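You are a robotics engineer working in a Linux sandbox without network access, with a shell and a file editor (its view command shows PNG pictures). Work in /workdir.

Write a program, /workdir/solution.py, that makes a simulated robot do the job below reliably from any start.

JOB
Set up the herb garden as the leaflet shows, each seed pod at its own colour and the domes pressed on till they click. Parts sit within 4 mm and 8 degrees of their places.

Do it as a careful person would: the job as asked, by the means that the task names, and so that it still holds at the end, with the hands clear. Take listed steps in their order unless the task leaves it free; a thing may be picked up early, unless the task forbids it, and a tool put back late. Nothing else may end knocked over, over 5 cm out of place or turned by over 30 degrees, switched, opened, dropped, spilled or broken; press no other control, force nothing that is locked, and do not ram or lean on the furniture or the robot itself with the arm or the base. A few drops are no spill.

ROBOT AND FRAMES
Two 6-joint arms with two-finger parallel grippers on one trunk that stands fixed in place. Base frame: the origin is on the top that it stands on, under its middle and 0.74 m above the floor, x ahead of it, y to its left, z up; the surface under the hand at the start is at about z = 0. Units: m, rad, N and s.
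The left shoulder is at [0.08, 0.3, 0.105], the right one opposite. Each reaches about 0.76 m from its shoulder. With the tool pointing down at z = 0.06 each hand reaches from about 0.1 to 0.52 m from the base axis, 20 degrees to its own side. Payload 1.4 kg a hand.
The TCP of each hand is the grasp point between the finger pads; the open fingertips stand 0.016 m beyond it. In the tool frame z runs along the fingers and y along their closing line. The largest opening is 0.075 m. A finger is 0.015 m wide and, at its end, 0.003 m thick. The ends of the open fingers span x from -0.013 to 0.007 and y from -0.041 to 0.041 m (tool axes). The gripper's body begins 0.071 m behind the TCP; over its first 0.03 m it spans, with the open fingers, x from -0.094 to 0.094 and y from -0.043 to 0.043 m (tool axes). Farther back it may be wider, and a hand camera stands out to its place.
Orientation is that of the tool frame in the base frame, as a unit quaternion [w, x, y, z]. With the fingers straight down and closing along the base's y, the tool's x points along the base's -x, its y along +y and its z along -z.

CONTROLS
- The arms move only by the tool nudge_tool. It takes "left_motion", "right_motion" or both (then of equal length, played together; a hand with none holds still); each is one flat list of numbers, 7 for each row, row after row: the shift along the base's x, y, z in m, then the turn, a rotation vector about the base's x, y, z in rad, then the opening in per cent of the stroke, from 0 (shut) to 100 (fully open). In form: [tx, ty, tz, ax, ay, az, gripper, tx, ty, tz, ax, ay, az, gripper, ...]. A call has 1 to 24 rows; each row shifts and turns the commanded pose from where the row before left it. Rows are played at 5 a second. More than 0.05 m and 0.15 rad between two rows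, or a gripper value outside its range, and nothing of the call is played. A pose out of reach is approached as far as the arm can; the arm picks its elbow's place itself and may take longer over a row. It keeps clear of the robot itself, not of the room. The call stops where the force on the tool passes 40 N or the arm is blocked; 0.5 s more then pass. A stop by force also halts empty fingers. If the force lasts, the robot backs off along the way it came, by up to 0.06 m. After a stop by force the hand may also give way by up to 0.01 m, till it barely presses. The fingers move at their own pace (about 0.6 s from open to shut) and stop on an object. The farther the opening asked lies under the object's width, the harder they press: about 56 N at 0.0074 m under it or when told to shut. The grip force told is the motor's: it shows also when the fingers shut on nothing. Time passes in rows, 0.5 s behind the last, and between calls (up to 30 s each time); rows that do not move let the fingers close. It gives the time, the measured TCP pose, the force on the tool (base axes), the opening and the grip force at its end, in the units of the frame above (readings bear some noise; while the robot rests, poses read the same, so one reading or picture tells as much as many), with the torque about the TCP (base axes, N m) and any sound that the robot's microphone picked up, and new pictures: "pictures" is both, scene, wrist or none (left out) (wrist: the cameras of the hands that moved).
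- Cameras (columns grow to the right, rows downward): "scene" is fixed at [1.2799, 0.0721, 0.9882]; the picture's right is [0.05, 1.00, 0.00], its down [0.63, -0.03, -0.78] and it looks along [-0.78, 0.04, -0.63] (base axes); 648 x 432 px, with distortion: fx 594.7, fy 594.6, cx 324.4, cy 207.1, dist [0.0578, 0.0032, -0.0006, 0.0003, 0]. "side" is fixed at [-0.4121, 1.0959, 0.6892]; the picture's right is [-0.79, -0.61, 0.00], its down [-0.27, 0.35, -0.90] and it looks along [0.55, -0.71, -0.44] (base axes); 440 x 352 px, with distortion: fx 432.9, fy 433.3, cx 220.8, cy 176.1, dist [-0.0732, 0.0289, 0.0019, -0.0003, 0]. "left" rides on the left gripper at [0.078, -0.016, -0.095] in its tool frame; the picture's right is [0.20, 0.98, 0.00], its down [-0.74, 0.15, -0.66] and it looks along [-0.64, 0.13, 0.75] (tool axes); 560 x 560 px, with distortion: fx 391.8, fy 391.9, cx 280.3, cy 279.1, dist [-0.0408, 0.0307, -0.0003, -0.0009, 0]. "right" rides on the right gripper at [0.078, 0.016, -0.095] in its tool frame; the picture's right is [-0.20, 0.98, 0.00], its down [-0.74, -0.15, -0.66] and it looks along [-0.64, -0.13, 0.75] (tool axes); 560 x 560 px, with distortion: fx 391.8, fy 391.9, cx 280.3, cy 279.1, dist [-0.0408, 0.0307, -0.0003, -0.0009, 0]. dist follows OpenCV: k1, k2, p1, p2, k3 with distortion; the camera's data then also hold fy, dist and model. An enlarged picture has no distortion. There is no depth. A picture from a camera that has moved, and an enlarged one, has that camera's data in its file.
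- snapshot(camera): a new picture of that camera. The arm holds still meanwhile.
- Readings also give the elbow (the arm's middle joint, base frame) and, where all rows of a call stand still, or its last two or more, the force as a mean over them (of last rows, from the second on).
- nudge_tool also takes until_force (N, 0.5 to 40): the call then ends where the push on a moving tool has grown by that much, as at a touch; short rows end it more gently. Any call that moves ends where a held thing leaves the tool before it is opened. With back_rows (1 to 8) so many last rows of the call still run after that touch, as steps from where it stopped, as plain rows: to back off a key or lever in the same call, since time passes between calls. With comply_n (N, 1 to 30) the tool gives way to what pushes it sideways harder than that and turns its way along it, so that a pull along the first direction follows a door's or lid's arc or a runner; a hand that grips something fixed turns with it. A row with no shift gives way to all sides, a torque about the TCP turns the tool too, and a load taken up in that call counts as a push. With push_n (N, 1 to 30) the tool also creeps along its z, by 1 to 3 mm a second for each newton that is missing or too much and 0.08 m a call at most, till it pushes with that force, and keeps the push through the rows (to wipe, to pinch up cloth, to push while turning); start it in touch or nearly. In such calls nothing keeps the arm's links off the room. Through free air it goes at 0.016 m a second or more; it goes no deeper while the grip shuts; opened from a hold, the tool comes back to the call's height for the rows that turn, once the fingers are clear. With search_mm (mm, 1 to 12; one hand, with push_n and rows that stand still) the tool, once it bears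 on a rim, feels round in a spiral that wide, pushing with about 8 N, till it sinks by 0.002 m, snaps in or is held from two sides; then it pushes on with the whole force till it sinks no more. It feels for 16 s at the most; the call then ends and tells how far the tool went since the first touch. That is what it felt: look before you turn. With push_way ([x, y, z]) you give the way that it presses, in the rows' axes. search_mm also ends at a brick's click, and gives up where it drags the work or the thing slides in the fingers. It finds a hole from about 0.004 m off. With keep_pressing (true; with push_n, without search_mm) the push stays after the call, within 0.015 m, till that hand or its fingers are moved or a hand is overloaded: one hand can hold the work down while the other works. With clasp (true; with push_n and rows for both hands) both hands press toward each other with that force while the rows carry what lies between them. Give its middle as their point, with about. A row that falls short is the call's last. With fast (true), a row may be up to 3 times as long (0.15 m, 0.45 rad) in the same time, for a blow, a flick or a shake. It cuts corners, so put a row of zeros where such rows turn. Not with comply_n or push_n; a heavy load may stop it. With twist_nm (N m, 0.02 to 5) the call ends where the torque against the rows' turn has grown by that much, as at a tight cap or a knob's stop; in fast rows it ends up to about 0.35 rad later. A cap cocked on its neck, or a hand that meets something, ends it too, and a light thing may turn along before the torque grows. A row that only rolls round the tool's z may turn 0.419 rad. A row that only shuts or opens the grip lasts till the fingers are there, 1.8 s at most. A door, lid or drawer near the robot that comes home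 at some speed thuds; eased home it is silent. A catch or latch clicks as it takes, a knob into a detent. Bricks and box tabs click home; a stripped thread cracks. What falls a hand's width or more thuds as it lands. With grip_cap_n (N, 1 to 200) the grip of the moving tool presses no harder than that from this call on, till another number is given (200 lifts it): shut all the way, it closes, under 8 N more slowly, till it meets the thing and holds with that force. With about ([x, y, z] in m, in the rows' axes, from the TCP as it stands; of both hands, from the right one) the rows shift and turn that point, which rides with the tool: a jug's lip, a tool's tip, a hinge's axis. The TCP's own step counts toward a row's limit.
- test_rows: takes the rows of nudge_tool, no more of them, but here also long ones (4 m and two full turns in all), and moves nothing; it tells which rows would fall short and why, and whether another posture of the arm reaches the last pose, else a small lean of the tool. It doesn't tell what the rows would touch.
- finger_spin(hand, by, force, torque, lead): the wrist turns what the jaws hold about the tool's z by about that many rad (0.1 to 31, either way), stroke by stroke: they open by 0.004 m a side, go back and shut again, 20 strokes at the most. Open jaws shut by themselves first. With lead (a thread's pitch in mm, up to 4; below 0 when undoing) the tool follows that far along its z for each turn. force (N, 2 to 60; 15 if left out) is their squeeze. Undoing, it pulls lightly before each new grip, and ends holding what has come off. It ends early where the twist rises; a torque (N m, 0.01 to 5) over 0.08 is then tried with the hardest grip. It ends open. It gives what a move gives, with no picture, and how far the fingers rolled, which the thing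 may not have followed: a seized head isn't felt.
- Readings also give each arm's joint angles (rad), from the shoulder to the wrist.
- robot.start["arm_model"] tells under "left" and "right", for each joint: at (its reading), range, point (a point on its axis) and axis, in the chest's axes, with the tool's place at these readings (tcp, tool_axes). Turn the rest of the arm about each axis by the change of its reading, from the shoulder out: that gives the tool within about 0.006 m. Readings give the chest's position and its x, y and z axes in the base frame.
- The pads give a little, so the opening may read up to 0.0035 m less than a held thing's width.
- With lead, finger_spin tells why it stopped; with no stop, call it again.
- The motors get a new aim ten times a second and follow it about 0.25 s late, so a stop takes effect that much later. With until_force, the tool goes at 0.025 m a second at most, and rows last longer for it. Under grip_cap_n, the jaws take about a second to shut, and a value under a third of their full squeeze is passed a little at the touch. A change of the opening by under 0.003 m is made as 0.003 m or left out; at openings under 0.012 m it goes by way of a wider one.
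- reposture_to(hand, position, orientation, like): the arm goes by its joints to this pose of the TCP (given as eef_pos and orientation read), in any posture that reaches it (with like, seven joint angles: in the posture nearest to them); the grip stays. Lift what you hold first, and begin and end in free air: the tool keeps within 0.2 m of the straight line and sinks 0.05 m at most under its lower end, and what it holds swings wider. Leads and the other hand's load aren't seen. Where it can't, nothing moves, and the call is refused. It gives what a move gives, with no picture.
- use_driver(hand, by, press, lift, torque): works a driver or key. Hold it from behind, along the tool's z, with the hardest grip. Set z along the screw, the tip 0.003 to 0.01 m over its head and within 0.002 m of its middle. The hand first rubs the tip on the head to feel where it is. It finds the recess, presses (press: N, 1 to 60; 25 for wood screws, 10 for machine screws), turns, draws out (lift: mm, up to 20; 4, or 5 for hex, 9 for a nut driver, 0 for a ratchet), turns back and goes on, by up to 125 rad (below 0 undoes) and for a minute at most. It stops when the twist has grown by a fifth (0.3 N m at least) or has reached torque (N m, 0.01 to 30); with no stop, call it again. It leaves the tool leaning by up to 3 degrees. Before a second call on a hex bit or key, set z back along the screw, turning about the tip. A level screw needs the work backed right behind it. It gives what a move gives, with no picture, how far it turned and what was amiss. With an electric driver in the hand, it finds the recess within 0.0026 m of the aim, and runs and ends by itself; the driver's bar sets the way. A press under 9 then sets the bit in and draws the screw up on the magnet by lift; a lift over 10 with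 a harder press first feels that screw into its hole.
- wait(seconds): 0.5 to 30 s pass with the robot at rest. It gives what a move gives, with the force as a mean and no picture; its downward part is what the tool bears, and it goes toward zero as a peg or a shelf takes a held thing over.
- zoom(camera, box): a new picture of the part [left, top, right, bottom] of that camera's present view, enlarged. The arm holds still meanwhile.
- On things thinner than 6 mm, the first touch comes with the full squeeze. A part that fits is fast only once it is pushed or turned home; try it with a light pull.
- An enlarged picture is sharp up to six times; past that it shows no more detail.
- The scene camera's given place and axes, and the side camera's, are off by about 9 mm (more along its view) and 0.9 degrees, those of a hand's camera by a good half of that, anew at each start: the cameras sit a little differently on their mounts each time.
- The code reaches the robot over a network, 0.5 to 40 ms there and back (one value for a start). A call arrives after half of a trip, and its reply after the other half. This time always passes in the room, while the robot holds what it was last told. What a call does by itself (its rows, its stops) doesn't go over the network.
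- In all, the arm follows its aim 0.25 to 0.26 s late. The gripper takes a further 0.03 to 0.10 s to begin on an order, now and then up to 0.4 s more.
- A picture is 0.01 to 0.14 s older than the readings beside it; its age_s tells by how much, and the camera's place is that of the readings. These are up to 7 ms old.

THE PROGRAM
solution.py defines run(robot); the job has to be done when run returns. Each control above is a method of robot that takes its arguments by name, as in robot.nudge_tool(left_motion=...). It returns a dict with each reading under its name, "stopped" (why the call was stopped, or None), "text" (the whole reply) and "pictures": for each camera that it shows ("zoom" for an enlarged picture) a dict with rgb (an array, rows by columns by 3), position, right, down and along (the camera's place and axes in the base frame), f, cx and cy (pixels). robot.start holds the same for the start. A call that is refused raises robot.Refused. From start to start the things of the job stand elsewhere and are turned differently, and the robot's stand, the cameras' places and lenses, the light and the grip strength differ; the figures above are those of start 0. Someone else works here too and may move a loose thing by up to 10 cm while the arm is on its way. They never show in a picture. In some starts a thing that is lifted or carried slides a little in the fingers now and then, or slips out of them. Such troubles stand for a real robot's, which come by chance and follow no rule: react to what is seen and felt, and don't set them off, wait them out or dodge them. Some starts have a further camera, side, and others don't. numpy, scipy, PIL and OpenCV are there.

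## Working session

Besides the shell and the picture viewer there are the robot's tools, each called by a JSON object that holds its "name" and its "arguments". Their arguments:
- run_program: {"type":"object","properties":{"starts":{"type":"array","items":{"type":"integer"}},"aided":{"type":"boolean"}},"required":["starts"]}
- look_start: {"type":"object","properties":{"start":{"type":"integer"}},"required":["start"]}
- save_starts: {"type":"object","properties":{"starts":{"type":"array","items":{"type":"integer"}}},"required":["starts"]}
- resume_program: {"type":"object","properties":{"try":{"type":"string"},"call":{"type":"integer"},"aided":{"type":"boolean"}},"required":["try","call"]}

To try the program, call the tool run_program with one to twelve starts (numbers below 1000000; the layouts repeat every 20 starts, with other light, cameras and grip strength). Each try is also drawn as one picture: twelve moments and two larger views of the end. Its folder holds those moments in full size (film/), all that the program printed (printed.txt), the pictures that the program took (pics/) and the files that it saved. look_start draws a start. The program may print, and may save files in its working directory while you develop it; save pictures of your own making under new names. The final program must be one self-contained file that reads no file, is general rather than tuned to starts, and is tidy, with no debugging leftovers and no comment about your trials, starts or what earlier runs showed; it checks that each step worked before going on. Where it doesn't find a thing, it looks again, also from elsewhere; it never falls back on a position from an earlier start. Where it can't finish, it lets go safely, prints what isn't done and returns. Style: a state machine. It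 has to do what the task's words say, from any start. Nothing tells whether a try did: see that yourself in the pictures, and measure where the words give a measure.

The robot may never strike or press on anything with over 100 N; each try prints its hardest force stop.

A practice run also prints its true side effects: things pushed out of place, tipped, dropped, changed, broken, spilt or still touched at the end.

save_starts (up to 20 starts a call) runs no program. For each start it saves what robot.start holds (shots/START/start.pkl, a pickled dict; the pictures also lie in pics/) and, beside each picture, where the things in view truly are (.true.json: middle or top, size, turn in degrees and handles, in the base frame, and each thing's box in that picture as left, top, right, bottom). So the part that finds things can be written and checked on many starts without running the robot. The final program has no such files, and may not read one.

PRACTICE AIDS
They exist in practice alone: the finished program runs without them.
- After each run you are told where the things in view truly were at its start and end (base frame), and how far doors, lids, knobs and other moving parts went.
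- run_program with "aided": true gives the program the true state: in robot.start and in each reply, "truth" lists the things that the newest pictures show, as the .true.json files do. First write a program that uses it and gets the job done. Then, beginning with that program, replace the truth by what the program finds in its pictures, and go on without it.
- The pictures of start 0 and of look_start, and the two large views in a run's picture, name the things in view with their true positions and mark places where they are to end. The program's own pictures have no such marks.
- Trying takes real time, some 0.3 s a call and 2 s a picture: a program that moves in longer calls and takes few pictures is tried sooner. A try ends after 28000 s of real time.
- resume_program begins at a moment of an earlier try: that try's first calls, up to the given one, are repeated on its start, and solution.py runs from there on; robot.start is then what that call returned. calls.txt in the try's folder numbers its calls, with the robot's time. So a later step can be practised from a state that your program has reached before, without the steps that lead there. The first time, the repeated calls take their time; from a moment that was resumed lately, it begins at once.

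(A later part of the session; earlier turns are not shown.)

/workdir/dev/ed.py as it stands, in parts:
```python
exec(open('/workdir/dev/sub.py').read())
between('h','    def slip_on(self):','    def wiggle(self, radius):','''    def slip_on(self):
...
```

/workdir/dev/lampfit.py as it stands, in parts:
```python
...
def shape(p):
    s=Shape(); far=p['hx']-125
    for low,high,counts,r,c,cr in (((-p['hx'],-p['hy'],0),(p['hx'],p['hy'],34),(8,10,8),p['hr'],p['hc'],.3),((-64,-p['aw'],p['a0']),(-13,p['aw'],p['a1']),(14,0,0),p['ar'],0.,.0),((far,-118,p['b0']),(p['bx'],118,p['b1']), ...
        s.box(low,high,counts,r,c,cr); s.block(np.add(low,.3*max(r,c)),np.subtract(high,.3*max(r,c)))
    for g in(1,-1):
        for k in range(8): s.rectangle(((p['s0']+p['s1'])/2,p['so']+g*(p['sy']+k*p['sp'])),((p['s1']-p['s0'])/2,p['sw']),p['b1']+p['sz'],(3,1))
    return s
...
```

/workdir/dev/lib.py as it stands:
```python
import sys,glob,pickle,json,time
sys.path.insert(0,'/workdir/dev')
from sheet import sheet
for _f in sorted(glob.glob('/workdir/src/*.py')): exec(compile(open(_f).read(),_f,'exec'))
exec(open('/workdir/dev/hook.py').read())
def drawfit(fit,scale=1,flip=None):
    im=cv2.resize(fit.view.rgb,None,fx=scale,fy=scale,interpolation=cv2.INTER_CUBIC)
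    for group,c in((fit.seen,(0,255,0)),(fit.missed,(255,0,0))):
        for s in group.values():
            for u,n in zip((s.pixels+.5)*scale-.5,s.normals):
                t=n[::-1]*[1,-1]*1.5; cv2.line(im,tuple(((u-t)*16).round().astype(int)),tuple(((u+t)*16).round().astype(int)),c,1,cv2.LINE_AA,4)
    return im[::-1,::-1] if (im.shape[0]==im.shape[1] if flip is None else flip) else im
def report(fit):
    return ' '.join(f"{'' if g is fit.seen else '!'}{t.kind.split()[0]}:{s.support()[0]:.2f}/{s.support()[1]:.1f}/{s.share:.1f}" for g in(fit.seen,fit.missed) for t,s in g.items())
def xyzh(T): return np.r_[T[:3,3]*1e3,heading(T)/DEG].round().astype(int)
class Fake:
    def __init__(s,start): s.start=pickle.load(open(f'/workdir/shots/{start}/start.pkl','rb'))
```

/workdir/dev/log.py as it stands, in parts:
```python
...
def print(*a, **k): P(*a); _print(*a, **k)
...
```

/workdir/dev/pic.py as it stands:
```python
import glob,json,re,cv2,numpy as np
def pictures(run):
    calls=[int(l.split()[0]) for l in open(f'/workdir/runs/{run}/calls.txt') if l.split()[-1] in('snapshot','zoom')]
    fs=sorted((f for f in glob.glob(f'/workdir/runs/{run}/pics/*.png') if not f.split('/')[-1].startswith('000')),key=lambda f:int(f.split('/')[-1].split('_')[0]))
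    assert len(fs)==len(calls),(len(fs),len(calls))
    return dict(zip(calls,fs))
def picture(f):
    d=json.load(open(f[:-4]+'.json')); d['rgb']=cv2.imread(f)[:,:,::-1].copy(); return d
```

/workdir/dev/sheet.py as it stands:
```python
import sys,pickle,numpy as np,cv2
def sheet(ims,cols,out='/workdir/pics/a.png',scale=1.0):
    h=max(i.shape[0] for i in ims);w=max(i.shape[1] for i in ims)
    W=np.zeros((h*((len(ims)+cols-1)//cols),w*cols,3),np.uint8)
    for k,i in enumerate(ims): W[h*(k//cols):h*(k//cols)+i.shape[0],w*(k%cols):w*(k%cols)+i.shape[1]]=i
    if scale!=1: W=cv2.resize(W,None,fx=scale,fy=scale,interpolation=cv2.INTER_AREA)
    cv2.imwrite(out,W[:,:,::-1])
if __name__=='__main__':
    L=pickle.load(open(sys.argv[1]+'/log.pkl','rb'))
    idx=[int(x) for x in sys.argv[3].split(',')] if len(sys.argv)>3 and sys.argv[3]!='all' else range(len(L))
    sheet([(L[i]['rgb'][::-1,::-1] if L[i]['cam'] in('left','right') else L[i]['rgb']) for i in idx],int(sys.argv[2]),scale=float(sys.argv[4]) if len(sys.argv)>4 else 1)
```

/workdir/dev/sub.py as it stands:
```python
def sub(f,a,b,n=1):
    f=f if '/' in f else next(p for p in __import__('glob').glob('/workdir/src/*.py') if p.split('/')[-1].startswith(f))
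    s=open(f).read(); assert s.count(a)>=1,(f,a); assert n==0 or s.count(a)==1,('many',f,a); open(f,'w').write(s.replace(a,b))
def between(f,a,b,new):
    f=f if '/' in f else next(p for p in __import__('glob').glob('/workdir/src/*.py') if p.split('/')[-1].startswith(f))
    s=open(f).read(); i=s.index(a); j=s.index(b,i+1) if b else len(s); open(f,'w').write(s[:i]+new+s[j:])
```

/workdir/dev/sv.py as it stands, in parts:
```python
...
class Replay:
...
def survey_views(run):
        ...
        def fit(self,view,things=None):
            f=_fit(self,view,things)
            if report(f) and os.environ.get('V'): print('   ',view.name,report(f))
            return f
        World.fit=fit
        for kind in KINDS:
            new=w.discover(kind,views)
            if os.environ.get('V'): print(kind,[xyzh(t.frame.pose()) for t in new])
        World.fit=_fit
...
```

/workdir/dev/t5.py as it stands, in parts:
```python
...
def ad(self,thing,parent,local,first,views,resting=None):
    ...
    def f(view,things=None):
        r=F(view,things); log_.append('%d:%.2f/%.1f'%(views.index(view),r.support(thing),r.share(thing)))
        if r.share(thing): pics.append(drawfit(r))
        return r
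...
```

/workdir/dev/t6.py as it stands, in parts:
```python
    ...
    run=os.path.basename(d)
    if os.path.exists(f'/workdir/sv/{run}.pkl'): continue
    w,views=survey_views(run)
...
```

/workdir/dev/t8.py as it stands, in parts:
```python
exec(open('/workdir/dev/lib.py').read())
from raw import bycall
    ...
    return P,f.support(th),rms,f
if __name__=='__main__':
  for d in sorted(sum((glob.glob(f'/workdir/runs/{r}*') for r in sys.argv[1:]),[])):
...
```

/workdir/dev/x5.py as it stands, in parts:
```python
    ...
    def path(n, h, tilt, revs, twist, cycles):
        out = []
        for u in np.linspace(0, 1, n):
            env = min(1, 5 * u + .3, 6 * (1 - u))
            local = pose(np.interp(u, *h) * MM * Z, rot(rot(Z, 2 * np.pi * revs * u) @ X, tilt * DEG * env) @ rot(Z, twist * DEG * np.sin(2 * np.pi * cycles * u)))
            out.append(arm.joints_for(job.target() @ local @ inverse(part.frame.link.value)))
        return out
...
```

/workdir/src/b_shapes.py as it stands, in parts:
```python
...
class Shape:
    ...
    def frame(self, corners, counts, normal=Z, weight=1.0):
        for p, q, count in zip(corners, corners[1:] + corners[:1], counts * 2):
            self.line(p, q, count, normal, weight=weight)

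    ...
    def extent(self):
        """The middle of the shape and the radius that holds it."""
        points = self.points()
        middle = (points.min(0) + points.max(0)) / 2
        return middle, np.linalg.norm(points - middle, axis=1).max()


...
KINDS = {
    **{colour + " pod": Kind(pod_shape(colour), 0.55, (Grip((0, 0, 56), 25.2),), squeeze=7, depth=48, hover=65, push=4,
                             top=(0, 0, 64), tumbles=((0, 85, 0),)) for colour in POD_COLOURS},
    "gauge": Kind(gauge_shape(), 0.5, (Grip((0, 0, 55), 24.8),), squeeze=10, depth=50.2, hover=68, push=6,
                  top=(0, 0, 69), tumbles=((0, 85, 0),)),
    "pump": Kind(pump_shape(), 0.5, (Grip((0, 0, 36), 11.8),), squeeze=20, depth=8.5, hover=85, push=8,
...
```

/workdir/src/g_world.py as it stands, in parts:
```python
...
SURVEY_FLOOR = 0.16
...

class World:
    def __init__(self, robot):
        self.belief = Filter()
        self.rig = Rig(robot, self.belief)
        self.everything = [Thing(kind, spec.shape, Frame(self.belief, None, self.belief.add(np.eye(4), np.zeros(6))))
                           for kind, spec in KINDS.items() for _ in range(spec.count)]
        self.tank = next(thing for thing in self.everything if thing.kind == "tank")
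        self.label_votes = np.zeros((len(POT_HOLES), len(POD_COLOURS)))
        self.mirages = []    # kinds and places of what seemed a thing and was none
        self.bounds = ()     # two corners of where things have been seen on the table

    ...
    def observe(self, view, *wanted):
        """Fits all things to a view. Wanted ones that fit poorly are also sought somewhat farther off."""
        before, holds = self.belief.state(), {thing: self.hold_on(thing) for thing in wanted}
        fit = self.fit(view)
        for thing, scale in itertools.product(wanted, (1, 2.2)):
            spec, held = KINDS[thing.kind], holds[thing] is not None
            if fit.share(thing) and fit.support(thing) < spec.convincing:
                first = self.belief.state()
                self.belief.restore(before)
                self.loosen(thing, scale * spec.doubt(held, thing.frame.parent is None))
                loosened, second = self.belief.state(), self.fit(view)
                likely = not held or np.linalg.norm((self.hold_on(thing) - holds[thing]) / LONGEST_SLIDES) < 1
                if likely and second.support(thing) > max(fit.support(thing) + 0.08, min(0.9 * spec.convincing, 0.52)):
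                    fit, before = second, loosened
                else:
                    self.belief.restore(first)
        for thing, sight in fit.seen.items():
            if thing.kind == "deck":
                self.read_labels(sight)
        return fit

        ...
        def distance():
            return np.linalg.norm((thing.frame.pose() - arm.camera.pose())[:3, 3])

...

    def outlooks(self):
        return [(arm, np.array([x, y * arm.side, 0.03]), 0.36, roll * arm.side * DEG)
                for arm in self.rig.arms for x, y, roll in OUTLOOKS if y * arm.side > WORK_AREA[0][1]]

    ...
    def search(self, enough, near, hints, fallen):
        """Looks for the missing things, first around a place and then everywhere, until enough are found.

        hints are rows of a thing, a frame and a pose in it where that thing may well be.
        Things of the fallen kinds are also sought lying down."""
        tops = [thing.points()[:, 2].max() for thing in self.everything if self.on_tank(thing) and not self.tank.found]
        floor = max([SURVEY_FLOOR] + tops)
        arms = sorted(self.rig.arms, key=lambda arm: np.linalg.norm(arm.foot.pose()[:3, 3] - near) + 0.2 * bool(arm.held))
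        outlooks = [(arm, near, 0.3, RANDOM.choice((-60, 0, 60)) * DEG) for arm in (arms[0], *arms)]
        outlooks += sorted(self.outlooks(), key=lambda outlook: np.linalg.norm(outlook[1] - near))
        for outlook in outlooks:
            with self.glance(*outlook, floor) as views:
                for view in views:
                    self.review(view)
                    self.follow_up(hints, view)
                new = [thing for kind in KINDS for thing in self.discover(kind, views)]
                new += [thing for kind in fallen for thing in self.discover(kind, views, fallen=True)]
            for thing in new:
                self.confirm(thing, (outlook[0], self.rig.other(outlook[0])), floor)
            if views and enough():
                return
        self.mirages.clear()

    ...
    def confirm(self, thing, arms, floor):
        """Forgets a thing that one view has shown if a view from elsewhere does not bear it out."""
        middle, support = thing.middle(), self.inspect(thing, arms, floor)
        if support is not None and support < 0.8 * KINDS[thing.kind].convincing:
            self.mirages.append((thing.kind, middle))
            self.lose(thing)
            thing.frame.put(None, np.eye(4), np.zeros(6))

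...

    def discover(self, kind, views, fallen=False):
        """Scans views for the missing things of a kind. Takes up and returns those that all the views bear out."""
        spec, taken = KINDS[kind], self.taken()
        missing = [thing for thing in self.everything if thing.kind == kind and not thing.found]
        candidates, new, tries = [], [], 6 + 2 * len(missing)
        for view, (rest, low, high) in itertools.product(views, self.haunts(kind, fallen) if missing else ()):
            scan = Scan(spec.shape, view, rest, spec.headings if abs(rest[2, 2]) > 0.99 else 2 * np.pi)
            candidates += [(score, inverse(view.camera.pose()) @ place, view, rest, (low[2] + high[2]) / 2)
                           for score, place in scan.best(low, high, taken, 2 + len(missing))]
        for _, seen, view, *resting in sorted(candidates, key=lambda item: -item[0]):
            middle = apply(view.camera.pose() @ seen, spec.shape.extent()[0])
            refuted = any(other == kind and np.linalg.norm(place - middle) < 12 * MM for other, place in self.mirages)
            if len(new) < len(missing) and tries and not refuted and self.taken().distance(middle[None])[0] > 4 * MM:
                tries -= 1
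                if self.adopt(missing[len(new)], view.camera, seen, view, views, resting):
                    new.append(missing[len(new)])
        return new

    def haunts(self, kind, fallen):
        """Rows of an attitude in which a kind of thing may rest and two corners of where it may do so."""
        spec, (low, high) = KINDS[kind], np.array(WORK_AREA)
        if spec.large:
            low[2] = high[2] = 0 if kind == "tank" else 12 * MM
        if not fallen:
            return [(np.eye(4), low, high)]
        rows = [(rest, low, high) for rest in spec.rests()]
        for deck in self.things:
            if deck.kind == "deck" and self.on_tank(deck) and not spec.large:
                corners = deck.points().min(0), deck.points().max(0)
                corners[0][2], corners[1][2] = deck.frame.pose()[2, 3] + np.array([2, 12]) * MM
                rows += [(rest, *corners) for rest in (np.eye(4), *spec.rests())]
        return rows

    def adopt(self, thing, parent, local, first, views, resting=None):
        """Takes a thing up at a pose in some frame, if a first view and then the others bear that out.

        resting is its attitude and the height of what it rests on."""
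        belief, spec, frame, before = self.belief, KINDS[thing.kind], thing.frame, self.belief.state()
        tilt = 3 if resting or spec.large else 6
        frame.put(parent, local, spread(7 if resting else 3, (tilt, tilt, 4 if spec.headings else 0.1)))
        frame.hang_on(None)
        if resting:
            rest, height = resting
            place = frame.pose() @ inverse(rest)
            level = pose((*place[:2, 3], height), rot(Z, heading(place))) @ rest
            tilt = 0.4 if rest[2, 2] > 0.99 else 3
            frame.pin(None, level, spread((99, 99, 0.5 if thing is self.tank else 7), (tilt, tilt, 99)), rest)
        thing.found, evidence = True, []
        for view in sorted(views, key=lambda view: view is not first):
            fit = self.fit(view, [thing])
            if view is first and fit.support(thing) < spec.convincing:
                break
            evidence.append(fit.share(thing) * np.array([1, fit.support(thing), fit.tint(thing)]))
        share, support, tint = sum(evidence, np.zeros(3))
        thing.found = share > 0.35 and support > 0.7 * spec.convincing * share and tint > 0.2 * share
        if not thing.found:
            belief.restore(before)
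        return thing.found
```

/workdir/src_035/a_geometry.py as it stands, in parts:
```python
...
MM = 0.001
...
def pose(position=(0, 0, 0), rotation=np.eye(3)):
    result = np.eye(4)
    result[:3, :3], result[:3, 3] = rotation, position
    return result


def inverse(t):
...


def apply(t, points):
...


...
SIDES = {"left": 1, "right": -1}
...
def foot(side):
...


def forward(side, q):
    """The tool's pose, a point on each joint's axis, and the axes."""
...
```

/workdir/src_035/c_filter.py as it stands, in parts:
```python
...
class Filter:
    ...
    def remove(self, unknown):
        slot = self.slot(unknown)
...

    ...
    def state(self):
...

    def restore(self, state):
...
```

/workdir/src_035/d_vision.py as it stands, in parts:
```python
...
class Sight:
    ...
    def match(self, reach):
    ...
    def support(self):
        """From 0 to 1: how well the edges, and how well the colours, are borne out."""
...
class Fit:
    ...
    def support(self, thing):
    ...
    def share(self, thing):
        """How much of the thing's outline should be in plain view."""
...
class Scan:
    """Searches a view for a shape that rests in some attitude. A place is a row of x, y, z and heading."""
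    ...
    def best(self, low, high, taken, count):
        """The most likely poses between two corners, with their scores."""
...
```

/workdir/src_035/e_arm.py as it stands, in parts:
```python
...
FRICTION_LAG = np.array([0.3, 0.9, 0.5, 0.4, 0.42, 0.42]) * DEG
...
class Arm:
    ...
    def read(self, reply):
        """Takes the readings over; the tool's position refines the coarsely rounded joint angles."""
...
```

```bash
cd /workdir && cat > dev/t13.py <<'EOF'
# candidates for the post in cached surveys
exec(open('/workdir/dev/lib.py').read())
import __main__
def load(run):
    w,views=pickle.load(open(f'/workdir/sv/{run}.pkl','rb'))
    for t in w.everything: t.shape=KINDS[t.kind].shape
    return w,views
if __name__=='__main__':
  for run in sys.argv[1:] or [os.path.basename(f)[:-4] for f in sorted(glob.glob('/workdir/sv/*.pkl'))]:
    w,views=load(run); t0=time.time()
    A=World.adopt; out=[]
    def ad(self,thing,parent,local,first,views,resting=None):
        F=self.fit; log_=[]
        def f(view,things=None):
            r=F(view,things)
            if r.share(thing): log_.append('%d:%.2f/%.1f'%(views.index(view),r.support(thing),r.share(thing)))
            return r
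        self.fit=f; st=self.belief.state(); p=xyzh(parent.pose()@local); r=A(self,thing,parent,local,first,views,resting); del self.fit
        out.append(f"   {p} {xyzh(thing.frame.pose()) if r else ''} {r} {' '.join(log_)}"); thing.found=False; self.belief.restore(st); return False
    World.adopt=ad
    w.discover('post',views); World.adopt=A
    print(run,'%.0fs'%(time.time()-t0)); print('\n'.join(out),flush=True)
EOF
python dev/t13.py
```

```text
031_start101 5s
   [ 472 -241   -2   -7] [ 462 -228    4    0] True 3:0.76/0.8 4:0.69/0.8 5:0.61/0.8 6:0.54/0.4 7:0.47/0.2 8:0.46/0.8 9:0.77/0.2
   [318 -55   2  53]  False 4:0.38/0.8
   [ 426 -237    8  -88]  False 6:0.61/0.4 3:0.35/0.8 4:0.00/0.8 5:0.00/0.8 7:0.00/0.2 8:0.00/0.8
   [485 -52  12  -4]  False 8:0.38/0.7
   [469 -45   3 -82]  False 7:0.54/0.3 3:0.00/0.7 4:0.00/0.7 5:0.00/0.6 8:0.00/0.7
   [ 444 -231    9    1] [ 459 -230    4    0] True 6:0.65/0.4 3:0.79/0.8 4:0.73/0.8 5:0.57/0.8 7:0.49/0.2 8:0.46/0.8 9:0.80/0.2
   [ 451 -219    8    3] [ 460 -229    4    0] True 3:0.73/0.8 4:0.71/0.8 5:0.57/0.8 6:0.55/0.4 7:0.52/0.2 8:0.48/0.8 9:0.80/0.2
   [368 407  20  -7]  False 0:0.30/0.8
031_start104 4s
   [ 497 -226   -2    2] [ 481 -228    4    1] True 6:0.56/0.3 3:0.83/0.8 4:0.87/0.3 5:0.72/0.2 8:0.84/0.2
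   [ 493 -240   -2   -2] [ 481 -228    4    0] True 3:0.83/0.8 4:0.82/0.3 5:0.77/0.2 6:0.67/0.3 8:0.87/0.2
   [487 -61   0  -1]  False 7:0.46/0.7
   [ 450  -64   12 -172]  False 8:0.36/0.7
   [ 477 -226    2  -37] [ 480 -227    4  -33] True 4:0.56/0.3 3:0.51/0.8 6:0.34/0.3
   [ 450 -232   17    4]  False 6:0.00/0.2
   [ 513 -255    0  -40]  False 4:0.46/0.3
   [464 -63  14 -49]  False 7:0.00/0.8
031_start108 4s
   [ 466 -250   -2   -7] [ 458 -238    4   -1] True 3:0.80/0.8 5:0.00/0.8 6:0.61/0.8 8:0.38/0.8 9:0.52/0.5
   [ 450 -234    3  -41]  False 
   [285  29  -2 -98]  False 3:0.45/0.7
   [ 480 -259    4  -40]  False 
   [ 307 -175    0  -45]  False 7:0.40/0.8
   [494 -62   3  -2]  False 8:0.00/0.7
   [316 -45   0  12]  False 9:0.40/0.5
   [471 -62  -1   0]  False 8:0.50/0.4
031_start112 5s
   [ 486 -246   -2   -4] [ 469 -228    4   -1] True 3:0.75/0.8 4:0.68/0.8 5:0.68/0.8 6:0.51/0.2 8:0.67/0.4 9:0.83/0.2
   [306  26  12 -98]  False 4:0.49/0.9
   [ 483 -227    0    2]  False 
   [ 484 -242   -2  -17] [ 475 -228    4   -2] True 5:0.61/0.8 3:0.71/0.8 4:0.55/0.8 6:0.38/0.2 8:0.60/0.3 9:0.67/0.2
   [ 391 -105    6   18]  False 4:0.00/0.7
   [473 -60   9 -94]  False 7:0.49/0.2
   [330  16  -1 -96]  False 4:0.40/0.8
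   [444 -60  -2  15]  False 5:0.00/0.7
031_start114 5s
   [ 468 -239   -2   -2] [ 458 -227    3    0] True 3:0.80/0.8 4:0.56/0.7 5:0.59/0.5 7:0.00/0.2 8:0.64/0.8 9:0.82/0.5
   [311 -52   4  55]  False 4:0.35/0.7
   [347 317  20 -86]  False 1:0.33/0.8
   [ 441 -211   12    7] [ 457 -226    4    1] True 3:0.71/0.7 4:0.48/0.8 5:0.51/0.4 7:0.00/0.2 8:0.61/0.8 9:0.77/0.5
   [433 -54  -2 -17]  False 5:0.00/0.7
   [ 442 -216    9  -43] [ 455 -223    3  -39] True 4:0.54/0.8 3:0.42/0.8 5:0.52/0.5 6:0.00/0.1 7:0.00/0.3 8:0.36/0.8 9:0.35/0.5
   [365 -92  20 -70]  False 4:0.00/0.8
   [256 294   3 -77]  False 1:0.39/0.8
031_start116 5s
   [ 483 -226   -2    0] [ 469 -228    4    1] True 6:0.62/0.7 3:0.80/0.4 4:0.76/0.2 5:0.84/0.2 7:0.69/0.3 8:0.65/0.6
   [436 -96   2  -1]  False 8:0.61/0.8 3:0.00/0.4 4:0.00/0.3 5:0.00/0.3 6:0.00/0.2 7:0.00/0.8
   [ 456 -222    9    5] [ 468 -227    4    2] True 8:0.56/0.6 3:0.78/0.4 4:0.75/0.2 5:0.74/0.2 6:0.62/0.6 7:0.72/0.3
   [328 -62  -1  56]  False 4:0.00/0.7
   [ 415 -238   17  -87]  False 6:0.30/0.8
   [ 442 -255    1    9]  False 6:0.45/0.8
   [289 302  20 -67]  False 1:0.39/0.8
   [441 324  -2 -89]  False 1:0.32/0.7
034_start122 5s
   [ 463 -235    3  -44]  False 3:0.44/0.8
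   [ 437 -213   18  -43]  False 4:0.64/0.8 3:0.45/0.8 5:0.00/0.5 6:0.00/0.3 7:0.00/0.4 8:0.00/0.8
   [ 474 -240   -2    0] [ 463 -235    3    0] True 8:0.70/0.8 3:0.80/0.8 4:0.73/0.8 5:0.00/0.4 6:0.35/0.4 7:0.72/0.4
   [ 448 -220   13  -43]  False 3:0.64/0.8 4:0.41/0.8 5:0.00/0.5 6:0.00/0.3 7:0.32/0.4 8:0.34/0.8
   [441 -69  -2  13]  False 5:0.00/0.5
   [ 379 -103   15  -71]  False 4:0.00/0.7
   [330 -66  11  54]  False 5:0.39/0.6
   [ 270 -112    1   -1]  False 9:0.30/0.8
034_start125 5s
   [ 491 -221   -2    0]  False 
   [476 -58   6  -3]  False 7:0.44/0.8
   [484 -61  -2  -2]  False 8:0.39/0.8
   [ 478 -223    0  -31] [ 477 -223    8  -31] True 4:0.53/0.5 3:0.56/0.5 6:0.00/0.3
   [ 476 -223    4   -2] [ 476 -223    5    0] True 3:0.82/0.5 4:0.64/0.6 6:0.59/0.3 8:0.82/0.1
   [ 440 -227   13    4]  False 6:0.59/0.3 3:0.39/0.4 4:0.00/0.7 5:0.00/0.2 7:0.00/0.2
   [ 450 -200   18  -30] [ 462 -213   12  -33] True 4:0.71/0.5 3:0.48/0.5 6:0.00/0.3
   [519 371   5 -74]  False 1:0.00/0.4
034_start126 5s
   [ 488 -223    0    0] [ 476 -226    3    1] True 6:0.59/0.8 3:0.78/0.8 4:0.71/0.8 5:0.62/0.4 7:0.68/0.3 8:0.61/0.5
   [485 -63  -2  -1]  False 8:0.39/0.7
   [ 449 -230   14    2] [ 473 -228    3    2] True 6:0.56/0.8 3:0.71/0.7 4:0.70/0.7 5:0.59/0.5 7:0.72/0.3 8:0.64/0.5
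   [ 481 -230    1   -3] [ 477 -225    3    0] True 3:0.80/0.8 4:0.71/0.8 5:0.65/0.4 6:0.54/0.8 7:0.66/0.3 8:0.61/0.5
   [292 290  16 -88]  False 1:0.50/0.8
   [ 472 -222    2  -36]  False 4:0.49/0.8
   [481 -59   1   0]  False 7:0.42/0.7
   [308 297  15   0]  False 1:0.48/0.7
034_start131 5s
   [ 449 -235   14    7] [ 475 -232    4    2] True 6:0.59/0.8 3:0.73/0.8 4:0.62/0.5 5:0.00/0.6 7:0.72/0.3 8:0.70/0.3
   [ 485 -230    3    1] [ 478 -231    4    1] True 6:0.70/0.8 3:0.76/0.8 4:0.65/0.5 5:0.00/0.6 7:0.73/0.3 8:0.73/0.3
   [ 489 -242   -2   -3] [ 479 -231    4    0] True 3:0.81/0.8 4:0.66/0.5 5:0.00/0.6 6:0.65/0.8 7:0.69/0.2 8:0.77/0.3
   [291  27  19 -93]  False 2:0.57/0.9 3:0.00/0.6 4:0.00/0.7 8:0.00/0.7 9:0.00/0.8 10:0.00/1.0
   [ 451 -210   15   -1] [ 477 -229    4    0] True 4:0.58/0.5 3:0.69/0.8 5:0.00/0.7 6:0.65/0.8 7:0.73/0.3 8:0.79/0.3
   [ 480 -232    0  -30] [ 478 -233    2  -34] True 4:0.61/0.5 3:0.49/0.8 5:0.00/0.6 6:0.30/0.8 7:0.45/0.2 8:0.62/0.2
   [433 -54  19   2]  False 8:0.47/0.8
   [372  30  12 -93]  False 2:0.42/0.9
034_start132 5s
   [ 482 -228   -2   -1] [ 467 -230    4    0] True 6:0.61/0.6 3:0.80/0.8 4:0.71/0.8 5:0.31/0.6 7:0.63/0.3 8:0.64/0.8
   [ 472 -229    1   -2] [ 467 -230    4    0] True 6:0.64/0.5 3:0.80/0.8 4:0.71/0.8 5:0.31/0.6 7:0.63/0.3 8:0.64/0.8
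   [ 467 -232   -2  -41]  False 4:0.44/0.8
   [ 478 -243   -2  -10] [ 468 -229    4   -1] True 3:0.81/0.8 4:0.70/0.8 5:0.31/0.6 6:0.59/0.5 7:0.60/0.3 8:0.62/0.8
   [ 315 -170    0  -45]  False 7:0.33/0.8
   [ 424 -235   20    2]  False 6:0.62/0.5 3:0.35/0.5 4:0.00/0.5 5:0.00/0.8 7:0.00/0.2 8:0.00/0.6
   [ 495 -253    2  -37]  False 4:0.48/0.8
   [449 334   4 -83]  False 1:0.38/0.8
034_start133 5s
   [ 459 -225    8    4] [ 478 -223    3    1] True 6:0.80/0.4 3:0.74/0.8 4:0.68/0.8 5:0.74/0.3 8:0.80/0.2
   [445 -93  20  -1]  False 7:0.44/0.8
   [ 492 -236   -2    0] [ 479 -223    3    1] True 3:0.76/0.8 4:0.68/0.8 5:0.75/0.3 6:0.61/0.4 8:0.78/0.2
   [ 467 -212    9  -28] [ 475 -220    4  -29] True 4:0.54/0.8 3:0.42/0.8 5:0.56/0.3 6:0.32/0.4
   [331 -52   0  58]  False 4:0.41/0.7
   [ 462 -209   12  -32] [ 466 -213    8  -34] True 4:0.61/0.8 3:0.41/0.8 5:0.52/0.3 6:0.00/0.4
   [ 323 -155    9  -64]  False 6:0.46/0.8
   [324 -37  10  10]  False 9:0.47/0.8
035_start140 4s
   [ 479 -221   -1    5] [ 464 -223    4    2] True 6:0.61/0.5 3:0.90/0.3 4:0.79/0.4 7:0.82/0.8 8:0.82/0.6
   [ 424 -228   20    6]  False 6:0.72/0.5 4:0.34/0.4 5:0.00/0.7 7:0.00/0.5 8:0.00/0.3
   [307 -46   9  60]  False 4:0.47/0.9
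   [162 372  -2 -84]  False 2:0.35/0.2
   [425 -63  16   1]  False 8:0.47/0.8
   [ 478 -235    0  -43]  False 
   [ 302   30    8 -100]  False 4:0.44/0.7
   [157 371   5  94]  False 10:0.42/0.8
035_start143 4s
   [470 -75   1  -1]  False 8:0.38/0.8
   [450  69   0   3]  False 2:0.43/0.8
   [241 490  17  -5] [242 490  16  -1] True 0:0.64/0.7
   [ 314 -173    2  -47]  False 7:0.37/0.8
   [ 475 -247   -2   -4] [ 464 -235    4   -2] True 3:0.75/0.8 4:0.64/0.2 5:0.00/0.8 6:0.42/0.4 7:0.34/0.2 8:0.39/0.8 9:0.74/0.3
   [343  21  18 -95]  False 3:0.33/0.9
   [ 418 -245   17  -88]  False 6:0.33/0.7
   [349 -42   7 -80]  False 9:0.00/0.3
```

```bash
cd /workdir && cat > /tmp/ed1.py <<'EOF'
exec(open('/workdir/dev/sub.py').read())
between('g','    def discover(self','    def haunts(self','''    def discover(self, kind, views, fallen=False):
        """Scans views for the missing things of a kind, takes up those that are borne out best and tells how well."""
        spec, taken = KINDS[kind], self.taken()
        missing = [thing for thing in self.everything if thing.kind == kind and not thing.found]
        candidates, new = [], {}
        for view, (rest, low, high) in itertools.product(views, self.haunts(kind, fallen) if missing else ()):
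            scan = Scan(spec.shape, view, rest, spec.headings if abs(rest[2, 2]) > 0.99 else 2 * np.pi)
            candidates += [Candidate(score, view, inverse(view.camera.pose()) @ place, (rest, (low[2] + high[2]) / 2))
                           for score, place in scan.best(low, high, taken, 2 + len(missing))]
        candidates.sort(key=lambda candidate: -candidate.score)
        for thing in missing:
            before, taken, options = self.belief.state(), self.taken(), []
            for candidate in [each for each in candidates if self.vacant(kind, each, taken)][:MOST_CANDIDATES]:
                evidence = self.adopt(thing, candidate.view.camera, candidate.seen, candidate.view, views, candidate.resting)
                if evidence:
                    options.append((evidence, self.belief.state()))
                else:
                    candidates.remove(candidate)
                self.belief.restore(before)
            thing.found = bool(options)
            if options:
                new[thing], state = max(options, key=lambda option: option[0])
                self.belief.restore(state)
        return new

    def vacant(self, kind, candidate, taken):
        """Whether a candidate's place is neither taken nor known to be a mirage."""
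        middle = apply(candidate.view.camera.pose() @ candidate.seen, KINDS[kind].shape.extent()[0])
        refuted = any(other == kind and np.linalg.norm(place - middle) < 12 * MM for other, place in self.mirages)
        return not refuted and taken.distance(middle[None])[0] > 4 * MM

''')
sub('g','''        """Takes a thing up at a pose in some frame, if a first view and then the others bear that out.
''','''        """Takes a thing up at a pose in some frame, if a first view and then the others bear that out, and tells how well.
''')
sub('g','''np.array([1, fit.support(thing), fit.tint(thing)]))
        share, support, tint = sum(evidence, np.zeros(3))''','''np.array([1, fit.support(thing), fit.tint(thing), fit.support(thing) ** 2]))
        share, support, tint, strength = sum(evidence, np.zeros(4))''')
sub('g','''            belief.restore(before)
        return thing.found
''','''            belief.restore(before)
        return strength * thing.found
''')
sub('g','''

class World:''','''MOST_CANDIDATES = 8
AMPLE_EVIDENCE = 0.6    # more than one view can give


@dataclass(eq=False)
class Candidate:
    """A place where a scan suspects a thing."""
    score: float
    view: View
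    seen: np.ndarray    # the pose in the camera's frame
    resting: tuple      # its attitude and the height of what it rests on


class World:''')
sub('g','''            for kind in KINDS:
                self.discover(kind, views)
''','''            evidence = {thing: strength for kind in KINDS for thing, strength in self.discover(kind, views).items()}
        for thing, strength in evidence.items():
            if strength < AMPLE_EVIDENCE and not KINDS[thing.kind].large:
                self.confirm(thing, self.nearest_arms(thing.middle()), SURVEY_FLOOR)
''')
sub('g','''        arms = sorted(self.rig.arms, key=lambda arm: np.linalg.norm(arm.foot.pose()[:3, 3] - near) + 0.2 * bool(arm.held))
''','''        arms = self.nearest_arms(near)
''')
sub('g','''    def outlooks(self):''','''    def nearest_arms(self, point):
        return sorted(self.rig.arms, key=lambda arm: np.linalg.norm(arm.foot.pose()[:3, 3] - point) + 0.2 * bool(arm.held))

    def outlooks(self):''')
EOF
python /tmp/ed1.py && cat > dev/sv2.py <<'EOF'
exec(open('/workdir/dev/sv.py').read().split("if __name__")[0])
for run in sys.argv[1:]:
    w,views=survey_views(run); t0=time.time(); ev={}
    for kind in KINDS: ev.update(w.discover(kind,views))
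    odd=[f"{t.kind}{xyzh(t.frame.pose())}" for t in w.things if not KINDS[t.kind].large and min(abs(t.frame.pose()[0,3]-x) for x in {'dome':(.235,),'pot':(.385,)}.get(t.kind,(.309,) if 'pod' in t.kind else (.463,)))>.018]
    print(run,'%.0fs'%(time.time()-t0),len(w.things),'missing',[t.kind for t in w.everything if not t.found],'odd',odd,'post',[xyzh(t.frame.pose()) for t in w.things if t.kind=='post'],' '.join('%s:%.2f'%(t.kind[:4],e) for t,e in ev.items()),flush=True)
EOF
export OMP_NUM_THREADS=1 OPENBLAS_NUM_THREADS=1
(timeout 560 python dev/sv2.py 035_start143 034_start125 031_start108 035_start147 > /tmp/a.txt 2>&1 &  timeout 560 python dev/sv2.py 034_start122 034_start133 031_start104 035_start150 > /tmp/b.txt 2>&1; wait); cat /tmp/a.txt /tmp/b.txt
```

```text
035_start143 55s 18 missing [] odd [] post [array([ 465, -234,    3,   -2])] gree:3.67 purp:3.46 yell:1.87 pink:3.70 gaug:1.16 pump:3.37 pot:1.98 pot:1.91 pot:1.71 pot:1.56 tank:1.93 deck:1.07 lamp:0.99 dome:3.42 dome:3.27 dome:2.96 dome:2.08 post:0.85
034_start125 54s 18 missing [] odd [] post [array([ 477, -224,    4,    0])] gree:3.42 purp:3.66 yell:1.73 pink:3.78 gaug:1.25 pump:3.74 pot:2.02 pot:1.89 pot:1.83 pot:1.26 tank:2.18 deck:1.45 lamp:1.09 dome:3.17 dome:3.15 dome:2.36 dome:1.62 post:0.89
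031_start108 53s 18 missing [] odd [] post [array([ 458, -239,    3,   -1])] gree:3.83 purp:3.80 yell:2.26 pink:3.86 gaug:1.04 pump:3.34 pot:1.92 pot:1.88 pot:1.82 pot:1.81 tank:1.74 deck:0.96 lamp:0.71 dome:3.60 dome:3.46 dome:3.13 dome:2.58 post:1.07
035_start147 52s 18 missing [] odd [] post [array([ 460, -224,    3,    2])] gree:3.19 purp:2.76 yell:1.54 pink:3.10 gaug:1.55 pump:2.69 pot:1.53 pot:1.40 pot:1.51 pot:1.30 tank:1.86 deck:1.25 lamp:1.00 dome:2.30 dome:2.08 dome:1.68 dome:1.11 post:0.98
034_start122 57s 18 missing [] odd [] post [array([ 466, -232,    3,   -1])] gree:3.97 purp:3.35 yell:1.80 pink:3.65 gaug:2.05 pump:2.96 pot:2.01 pot:1.91 pot:1.86 pot:1.37 tank:2.04 deck:1.09 lamp:0.78 dome:2.99 dome:2.92 dome:2.79 dome:1.94 post:1.45
034_start133 54s 18 missing [] odd [] post [array([ 476, -224,    3,    2])] gree:3.36 purp:3.63 yell:1.90 pink:4.35 gaug:1.57 pump:3.36 pot:2.17 pot:1.97 pot:1.88 pot:1.41 tank:1.88 deck:1.40 lamp:1.07 dome:3.22 dome:3.08 dome:2.62 dome:1.78 post:1.34
031_start104 51s 18 missing [] odd [] post [array([ 479, -230,    3,    0])] gree:2.86 purp:3.72 yell:2.15 pink:3.79 gaug:1.57 pump:3.66 pot:2.16 pot:1.98 pot:1.98 pot:1.22 tank:1.98 deck:0.82 lamp:1.01 dome:3.18 dome:3.07 dome:2.40 dome:1.79 post:1.10
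035_start150 53s 18 missing [] odd [] post [array([ 457, -226,    3,    2])] gree:3.49 purp:3.70 yell:1.72 pink:3.64 gaug:1.81 pump:3.20 pot:2.12 pot:1.72 pot:1.71 pot:1.36 tank:1.87 deck:0.88 lamp:0.77 dome:3.06 dome:3.04 dome:2.70 dome:1.74 post:1.35
```

```bash
cd /workdir && grep -n "AMPLE_EVIDENCE\|MOST_CANDIDATES\|def vacant\|nearest_arms" src/*.py && cat dev/log.py && cat dev/sum.py && cat dev/domes.py
```

```text
src/g_world.py:11:MOST_CANDIDATES = 8
src/g_world.py:12:AMPLE_EVIDENCE = 0.6    # more than one view can give
src/g_world.py:169:    def nearest_arms(self, point):
src/g_world.py:186:            if strength < AMPLE_EVIDENCE and not KINDS[thing.kind].large:
src/g_world.py:187:                self.confirm(thing, self.nearest_arms(thing.middle()), SURVEY_FLOOR)
src/g_world.py:196:        arms = self.nearest_arms(near)
src/g_world.py:259:            for candidate in [each for each in candidates if self.vacant(kind, each, taken)][:MOST_CANDIDATES]:
src/g_world.py:272:    def vacant(self, kind, candidate, taken):
# ===== logging wrapper =====
import json
_cfg = CFG
def _hm(T): return np.r_[T[:3, 3] * 1e3, rotvec(T[:3, :3]) / DEG]
def _rep(fit, wanted=()):
    return ' '.join(f"{'' if g is fit.seen else '!'}{t.kind.split()[0]}:{s.support()[0]*100:.0f}/{s.share*10:.0f}{'' if s.support()[1] > .3 else 'c%.0f' % (s.support()[1]*100)}" for g in (fit.seen, fit.missed) for t, s in g.items() if t in wanted or not wanted)
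def _draw(fit):
    im = fit.view.rgb.copy()
    for group, c in ((fit.seen, (0, 255, 0)), (fit.missed, (255, 0, 0))):
        for s in group.values():
            for u, n in zip(s.pixels, s.normals):
                t = n[::-1] * [1, -1] * 1.2; cv2.line(im, tuple(((u - t) * 16).round().astype(int)), tuple(((u + t) * 16).round().astype(int)), c, 1, cv2.LINE_AA, 4)
    return im[::-1, ::-1] if im.shape[0] == im.shape[1] else im
_out = open('log.txt', 'w', buffering=1)
_print = print; _rec = open('replies.pkl', 'wb')
def P(*a): _print(' '.join(' '.join(map(str, a)).split()), file=_out)
def print(*a, **k): P(*a); _print(*a, **k)
class Spy2(Spy):
    def __getattr__(s, name):
        def call(**kw):
            try: r = getattr(s.r, name)(**kw)
            except s.Refused as e: P('REFUSED', name, e); raise
            s.n += 1
            if r.get('truth'): s.__dict__['truth'] = r['truth']
            pickle.dump((s.n, name, {**r, 'pictures': {k: {**v, 'rgb': None} for k, v in (r.get('pictures') or {}).items()}}), _rec); _rec.flush()
            extra = [l for l in r['text'].split('\n') if l and not l.startswith(('left_', 'right_', 'time', 'chest')) and 'joints allow' not in l and 'stops so far' not in l]
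            if name not in ('snapshot', 'zoom'):
                opts = {k: v for k, v in kw.items() if not k.endswith('motion')}
                a = 'left' if 'left_motion' in kw else 'right'
                if extra or r['stopped'] or opts: P('#%d' % s.n, ' '.join(f'{k[:6]}={v}' for k, v in opts.items() if k != 'push_way'), ('!! ' if extra else '') + ' '.join(extra)[:160], 'F', np.array(r[a + '_wrist_force']).round().astype(int), 'w %.1f g %.0f' % (r[a + '_width'] * 1e3, r[a + '_grip_force']), 'z %.1f' % (r[a + '_eef_pos'][2] * 1e3))
            elif r.get('heard'): P('#%d' % s.n, '!! heard', r['heard'])
            return r
        return call
_observe = World.observe
def _obs(self, view, *wanted):
    fit = _observe(self, view, *wanted); j = _job[0]; n = self.rig.robot.n; msg = ''
    try:
        if j.part and j.part in self.things and j.plan and j.step and j.step.base and wanted:
            hand = inverse(j.arm.hand.pose()) @ j.part.frame.pose() @ j.plan.tool
            seat = inverse(j.target()) @ j.part.frame.pose()
            msg = 'hand ' + str(_hm(hand)) + (' seat ' + str(_hm(seat)) if np.hypot(*seat[:2, 3]) < .03 else '')
    except Exception as e: msg = repr(e)
    P('@%d' % n, _rep(fit, wanted), msg)
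    if _cfg.get('draw'): cv2.imwrite(f'o{n:04d}.jpg', _draw(fit)[:, :, ::-1], [cv2.IMWRITE_JPEG_QUALITY, 85])
    return fit
World.observe = _obs
_adopt = World.adopt
def _ad(self, thing, parent, local, first, views, resting=None):
    r = _adopt(self, thing, parent, local, first, views, resting)
    if r and _job[0].steps[0].part:
        P('adopt', thing.kind, 'scan' if resting else 'hint', _hm(thing.frame.pose()).round())
        if _cfg.get('draw'):
            st = self.belief.state(); cv2.imwrite(f'a{self.rig.robot.n:04d}_{thing.kind[:4]}.jpg', _draw(self.fit(first, [thing]))[:, :, ::-1]); self.belief.restore(st)
    return r
World.adopt = _ad
_settle = Rig.settle
def _set(self, arm, tool, onward, point, tolerance):
    F = Rig.follow; ms = []
    def f(s, *a, **k):
        r = F(s, *a, **k); ms.append(np.linalg.norm(np.cross(apply(arm.hand.pose(), point) - apply(tool, point), onward)) * 1e3); return r
    Rig.follow = f
    try: _settle(self, arm, tool, onward, point, tolerance)
    finally: Rig.follow = F; P('settle', np.array(ms))
Rig.settle = _set
_send = Rig.send; _mot = open('mot.txt', 'w', buffering=1)
def _sd(self, arm, commands, **o):
    q0, c0 = arm.joints, arm.command
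    try: return _send(self, arm, commands, **o)
    finally: _print(json.dumps(dict(n=self.robot.n, arm=arm.name, by=' '.join(sys._getframe(k).f_code.co_name for k in (3, 4)), o=list(o), q0=q0.round(5).tolist(), c0=c0.round(5).tolist(), c=np.round(commands, 5).tolist(), q=arm.joints.round(5).tolist(), way=arm.way.tolist(), F=arm.force.tolist(), held=arm.held and arm.held.kind, stop=bool(self.reply['stopped']))), file=_mot)
Rig.send = _sd
_job = [None]
def run(robot):
    if _cfg.get('load'):
        if isinstance(_cfg['load'], dict): _cfg['load'] = _cfg['load'][min(_cfg['load'], key=lambda t: abs(t - robot.start['time']))]
        job, state, n = pickle.load(open(_cfg['load'], 'rb')); job.rig.robot = Spy2(robot, n); state = State[state]
        for a, b in zip(job.steps, leaflet()): a.seat = b.seat
        for t in job.world.everything: t.shape = KINDS[t.kind].shape
        for a in job.rig.arms: q = a.joints; a.read(robot.start); a.command = a.command + a.joints - q
    else:
        job, state = Job(Spy2(robot)), State.SURVEY
    if _cfg.get('only'): job.steps = [s for s in job.steps if s.kind in _cfg['only']]
    _job[0] = job; t0 = time.time()
    if 'extra' in globals() and extra(job): return
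    while state is not State.DONE:
        n = job.rig.robot.n
        P(f"{state.name} n={n} t={job.rig.reply['time']:.0f} {job.step.kind if state is not State.CHOOSE else ''}", f'!! {type(job.trouble).__name__} {[a.kind for a in job.trouble.args if isinstance(a, Thing)]}' if state is State.RECOVER else '')
        if state.name in _cfg.get('save', ('CHOOSE',)):
            tr, job.trouble = job.trouble, job.trouble and type(job.trouble)(*job.trouble.args)
            pickle.dump((job, state.name, n), open(f'j{n:04d}_{state.name}.pkl', 'wb'))
        if _cfg.get('stop') and state is State.CHOOSE and sum(s.part is not None for s in job.steps) >= _cfg['stop']: state = State.FINISH
        if _cfg.get('limit') and job.step.setbacks >= _cfg['limit'] and not job.arm.held: state = State.FINISH
        before = state; state = job.advance(state)
        if before is State.SURVEY: P(' | '.join(f"{t.kind} {np.r_[t.frame.pose()[:3, 3] * 1e3, heading(t.frame.pose()) / DEG].round().astype(int)}" for t in job.world.things))
        if state is State.REACH:
            a, b = job.part.frame.pose() @ job.plan.tool, job.plan.goal @ job.plan.tool
            P(f"plan {job.arm.name} {'' if job.base else 'STAGE'} cost {job.plan.cost:.1f} tilt {np.arccos(-a[2,2])/DEG:.0f} az {np.arctan2(-a[1,0],-a[0,0])/DEG:.0f}>{np.arctan2(-b[1,0],-b[0,0])/DEG:.0f} {job.plan.grip.point} from {(job.part.frame.pose()[:3,3]*1e3).round()}")
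    P('labels', job.world.label_votes.round().astype(int).tolist())
    P('real', round(time.time() - t0))
import sys,glob,re,collections
for f in sorted(glob.glob(f'/workdir/runs/{sys.argv[1]}*/log.txt'),key=lambda f:int(re.search(r'start(\d+)',f)[1])):
    out=[];cur=None;seq=''
    def flush():
        if cur and seq not in('RGCAIrk','RGCAIrkPk'): out.append(f'{cur}@{n0}:{seq}')
    for l in open(f):
        m=re.match(r'([A-Z_]+) n=(\d+) t=\d+ ?([^!\n]*)(!! (\w+) (.*))?',l)
        if not m or m[1] in('CHOOSE','SURVEY','FINISH'): continue
        k=m[3].strip()
        if k!=cur or (m[1]=='REACH' and re.search(r'Irk(Pk)*$',seq) and k in('pot','dome')): flush(); cur,seq,n0=k,'',m[2]
        seq+=dict(REACH='R',GRASP='G',CARRY='C',ALIGN='A',INSERT='I',SLIP_ON='I',RELEASE='r',CHECK='k',PRESS='P',FIND='f').get(m[1]) or f"[{m[5]}{re.sub(r'[^a-z]','',m[6])}]"
    flush(); T=open(f).read()
    print(f.split('/')[-2],' '.join(out),'|',(re.findall(r'(Not done.*|set up)',T) or ['??'])[0])
import sys,glob,re
for f in sorted(glob.glob(f'/workdir/runs/{sys.argv[1]}*/log.txt')):
    st=k='';o=''
    for l in open(f):
        m=re.match(r'([A-Z_]+) n=(\d+) t=\d+ ?([^!\n]*)',l)
        if m:
            st,k=m[1].replace('SLIP_ON','INSERT'),m[3].strip()
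            if k==sys.argv[2] and st in('REACH','INSERT','CHECK','PRESS','RECOVER'): o+={'REACH':f'\n   @{m[2]}','INSERT':' I','CHECK':' k','PRESS':' P','RECOVER':' !!'}[st]
        elif k==sys.argv[2] and st in('INSERT','CHECK','PRESS'):
            m=re.search(r'seat \[(.*)\]',l)
            if m and st!='PRESS':
                v=list(map(float,m[1].split())); o+=' %.0f/%.1f/%.0f°'%(v[2],(v[0]**2+v[1]**2)**.5,(v[3]**2+v[4]**2)**.5)+('?' if '!'+k.split()[0] in l else '')
            m=re.search(r'push_n=(\d+)',l)
            if m: o+=f' {m[1]}N'+('*' if 'snap' in l else '')
    print(f.split('/')[-2],o)
```

```bash
cd /workdir && cat > dev/t14.py <<'EOF'
exec(open('/workdir/dev/lib.py').read())
import re
rows=[]
for d in sorted(glob.glob('/workdir/runs/03[145]_*')):
    log=open(d+'/log.txt').read(); mot=[json.loads(l) for l in open(d+'/mot.txt')]
    st=[(m[1],int(m[2]),m[3]) for m in re.finditer(r'^([A-Z_]+) n=(\d+) t=\d+ ?(.*)$',log,re.M)]
    for (s,n,k),(s2,n2,_) in zip(st,st[1:]):
        if s in('REACH','CARRY','PRESS'):
            ms=[m for m in mot if n<m['n']<=n2 and m['by'].startswith('sweep')]
            if not ms: continue
            m=ms[-1]; side=SIDES[m['arm']]; c=np.array(m['c'][-1])-np.array(m['way'])*FRICTION_LAG
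            e=(forward(side,np.array(m['q']))[0]-forward(side,c)[0])[:3,3]*1e3
            rows.append((np.linalg.norm(e),s,os.path.basename(d),m['n'],k.strip(),e.round(),np.round(m['F'])))
rows.sort(key=lambda r:-r[0])
print(len(rows),np.percentile([r[0] for r in rows],[50,90,99]))
for r in rows[:14]: print(*r)
EOF
python dev/t14.py
```

```text
Traceback (most recent call last):
  File "/workdir/dev/t14.py", line 15, in <module>
    print(len(rows),np.percentile([r[0] for r in rows],[50,90,99]))
                    ~~~~~~~~~~~~~^^^^^^^^^^^^^^^^^^^^^^^^^^^^^^^^^
IndexError: index -1 is out of bounds for axis 0 with size 0
```

```bash
cd /workdir && python - <<'EOF'
import json,collections
print(collections.Counter(json.loads(l)['by'] for l in open('runs/035_start143/mot.txt')))
EOF
sed -i "s/m\['by'\].startswith('sweep')/'sweep' in m['by']/" dev/t14.py && python dev/t14.py
```

```text
Counter({'play follow': 113, 'play open_to': 6, 'play press': 2, 'play ease': 2})Traceback (most recent call last):
  File "/workdir/dev/t14.py", line 15, in <module>
    print(len(rows),np.percentile([r[0] for r in rows],[50,90,99]))
                    ~~~~~~~~~~~~~^^^^^^^^^^^^^^^^^^^^^^^^^^^^^^^^^
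    return _quantile_unchecked(
        a, q, axis, out, overwrite_input, method, keepdims, weights)
    return _ureduce(a,
                    func=_quantile_ureduce_func,
    ...<5 lines>...
                    overwrite_input=overwrite_input,
                    method=method)
    r = func(a, **kwargs)
    result = _quantile(arr,
                       quantiles=q,
    ...<2 lines>...
                       out=out,
                       weights=wgt)
    slices_having_nans = np.isnan(arr[-1, ...])
                                  ~~~^^^^^^^^^
IndexError: index -1 is out of bounds for axis 0 with size 0
```

```bash
cd /workdir && python - <<'EOF'
s=open('dev/t14.py').read()
s=s.replace("""            ms=[m for m in mot if n<m['n']<=n2 and 'sweep' in m['by']]
""","""            first=min([int(x) for x in re.findall(r'^@(\\d+)',log,re.M) if int(x)>n]+[n2+1])
            ms=[m for m in mot if n<m['n']<first and m['by']=='play follow']
""")
open('dev/t14.py','w').write(s)
EOF
python dev/t14.py
```

```text
795 [2.6 4.6 6.8]
25.878169484781292 REACH 035_start143 102 gauge [  4. -25.   6.] [-1. -6.  6.]
7.8913968108953325 CARRY 035_start150 327 yellow pod [ 3. -0.  7.] [-1.  1. -0.]
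7.759510170495337 CARRY 035_start147 792 dome [1. 5. 6.] [5. 6. 4.]
7.4125483484501205 PRESS 034_start132 589 dome [ 3. -1. -7.] [-2.  4. -1.]
7.391895826902378 REACH 031_start104 391 yellow pod [-0.  4.  6.] [ 3. -1.  2.]
7.375752808819875 PRESS 035_start150 656 dome [ 5. -1. -5.] [-4.  4. -2.]
7.201441518730541 REACH 034_start122 671 lamp [-2.  3. -6.] [-1.  1.  2.]
6.86757421512399 PRESS 034_start131 700 dome [ 1. -1. -7.] [-3.  3. -2.]
6.837971821483022 PRESS 031_start116 681 dome [ 4. -1. -6.] [1. 0. 1.]
6.683223982634856 PRESS 035_start140 520 dome [-0. -0.  7.] [ 3. -2.  3.]
6.6652237896017805 CARRY 031_start104 766 lamp [ 1.  3. -6.] [-3. -4. -6.]
6.456860704526041 CARRY 031_start112 81 deck [ 2. -4. -5.] [-3.  2. -3.]
6.4469061280542 CARRY 035_start149 688 lamp [ 3.  2. -5.] [-2. -2. -2.]
6.421534760743832 CARRY 035_start150 471 dome [1. 2. 6.] [ 3. -2.  5.]
```

```bash
cd /workdir && python - <<'EOF'
import glob,re,collections
import numpy as np
S=collections.defaultdict(list)
for f in sorted(glob.glob('/workdir/runs/03[145]_*/log.txt')):
    st=k='';last=None
    for l in open(f):
        m=re.match(r'([A-Z_]+) n=(\d+) t=\d+ ?([^!\n]*)',l)
        if m:
            if st=='CHECK' and last is not None: S[k.split()[-1]].append(last)
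            st,k,last=m[1],m[3].strip(),None
        elif st=='CHECK':
            m=re.match(r'@\d+ (?:.* )?%s:(\d+)/'%k.split()[0],l)
            if m: last=int(m[1])
for k,v in S.items(): print(k,len(v),sorted(v)[:14],np.median(v))
EOF
```

```text
pump 18 [64, 66, 66, 66, 67, 67, 67, 69, 71, 72, 72, 72, 74, 74] 71.5
deck 18 [64, 65, 67, 67, 67, 67, 67, 70, 70, 70, 73, 73, 76, 76] 70.0
gauge 17 [78, 80, 81, 82, 83, 86, 87, 87, 88, 88, 88, 88, 89, 89] 88.0
pot 70 [50, 53, 54, 54, 54, 61, 64, 64, 64, 64, 64, 64, 65, 65] 68.0
pod 70 [58, 82, 85, 86, 87, 88, 88, 88, 89, 89, 89, 89, 90, 90] 93.5
dome 100 [58, 58, 63, 63, 65, 67, 68, 70, 70, 70, 71, 71, 71, 72] 82.0
post 32 [64, 70, 72, 73, 74, 74, 74, 75, 76, 76, 76, 76, 76, 77] 80.5
lamp 48 [68, 72, 73, 74, 75, 77, 78, 79, 79, 79, 80, 80, 81, 82] 85.5
```

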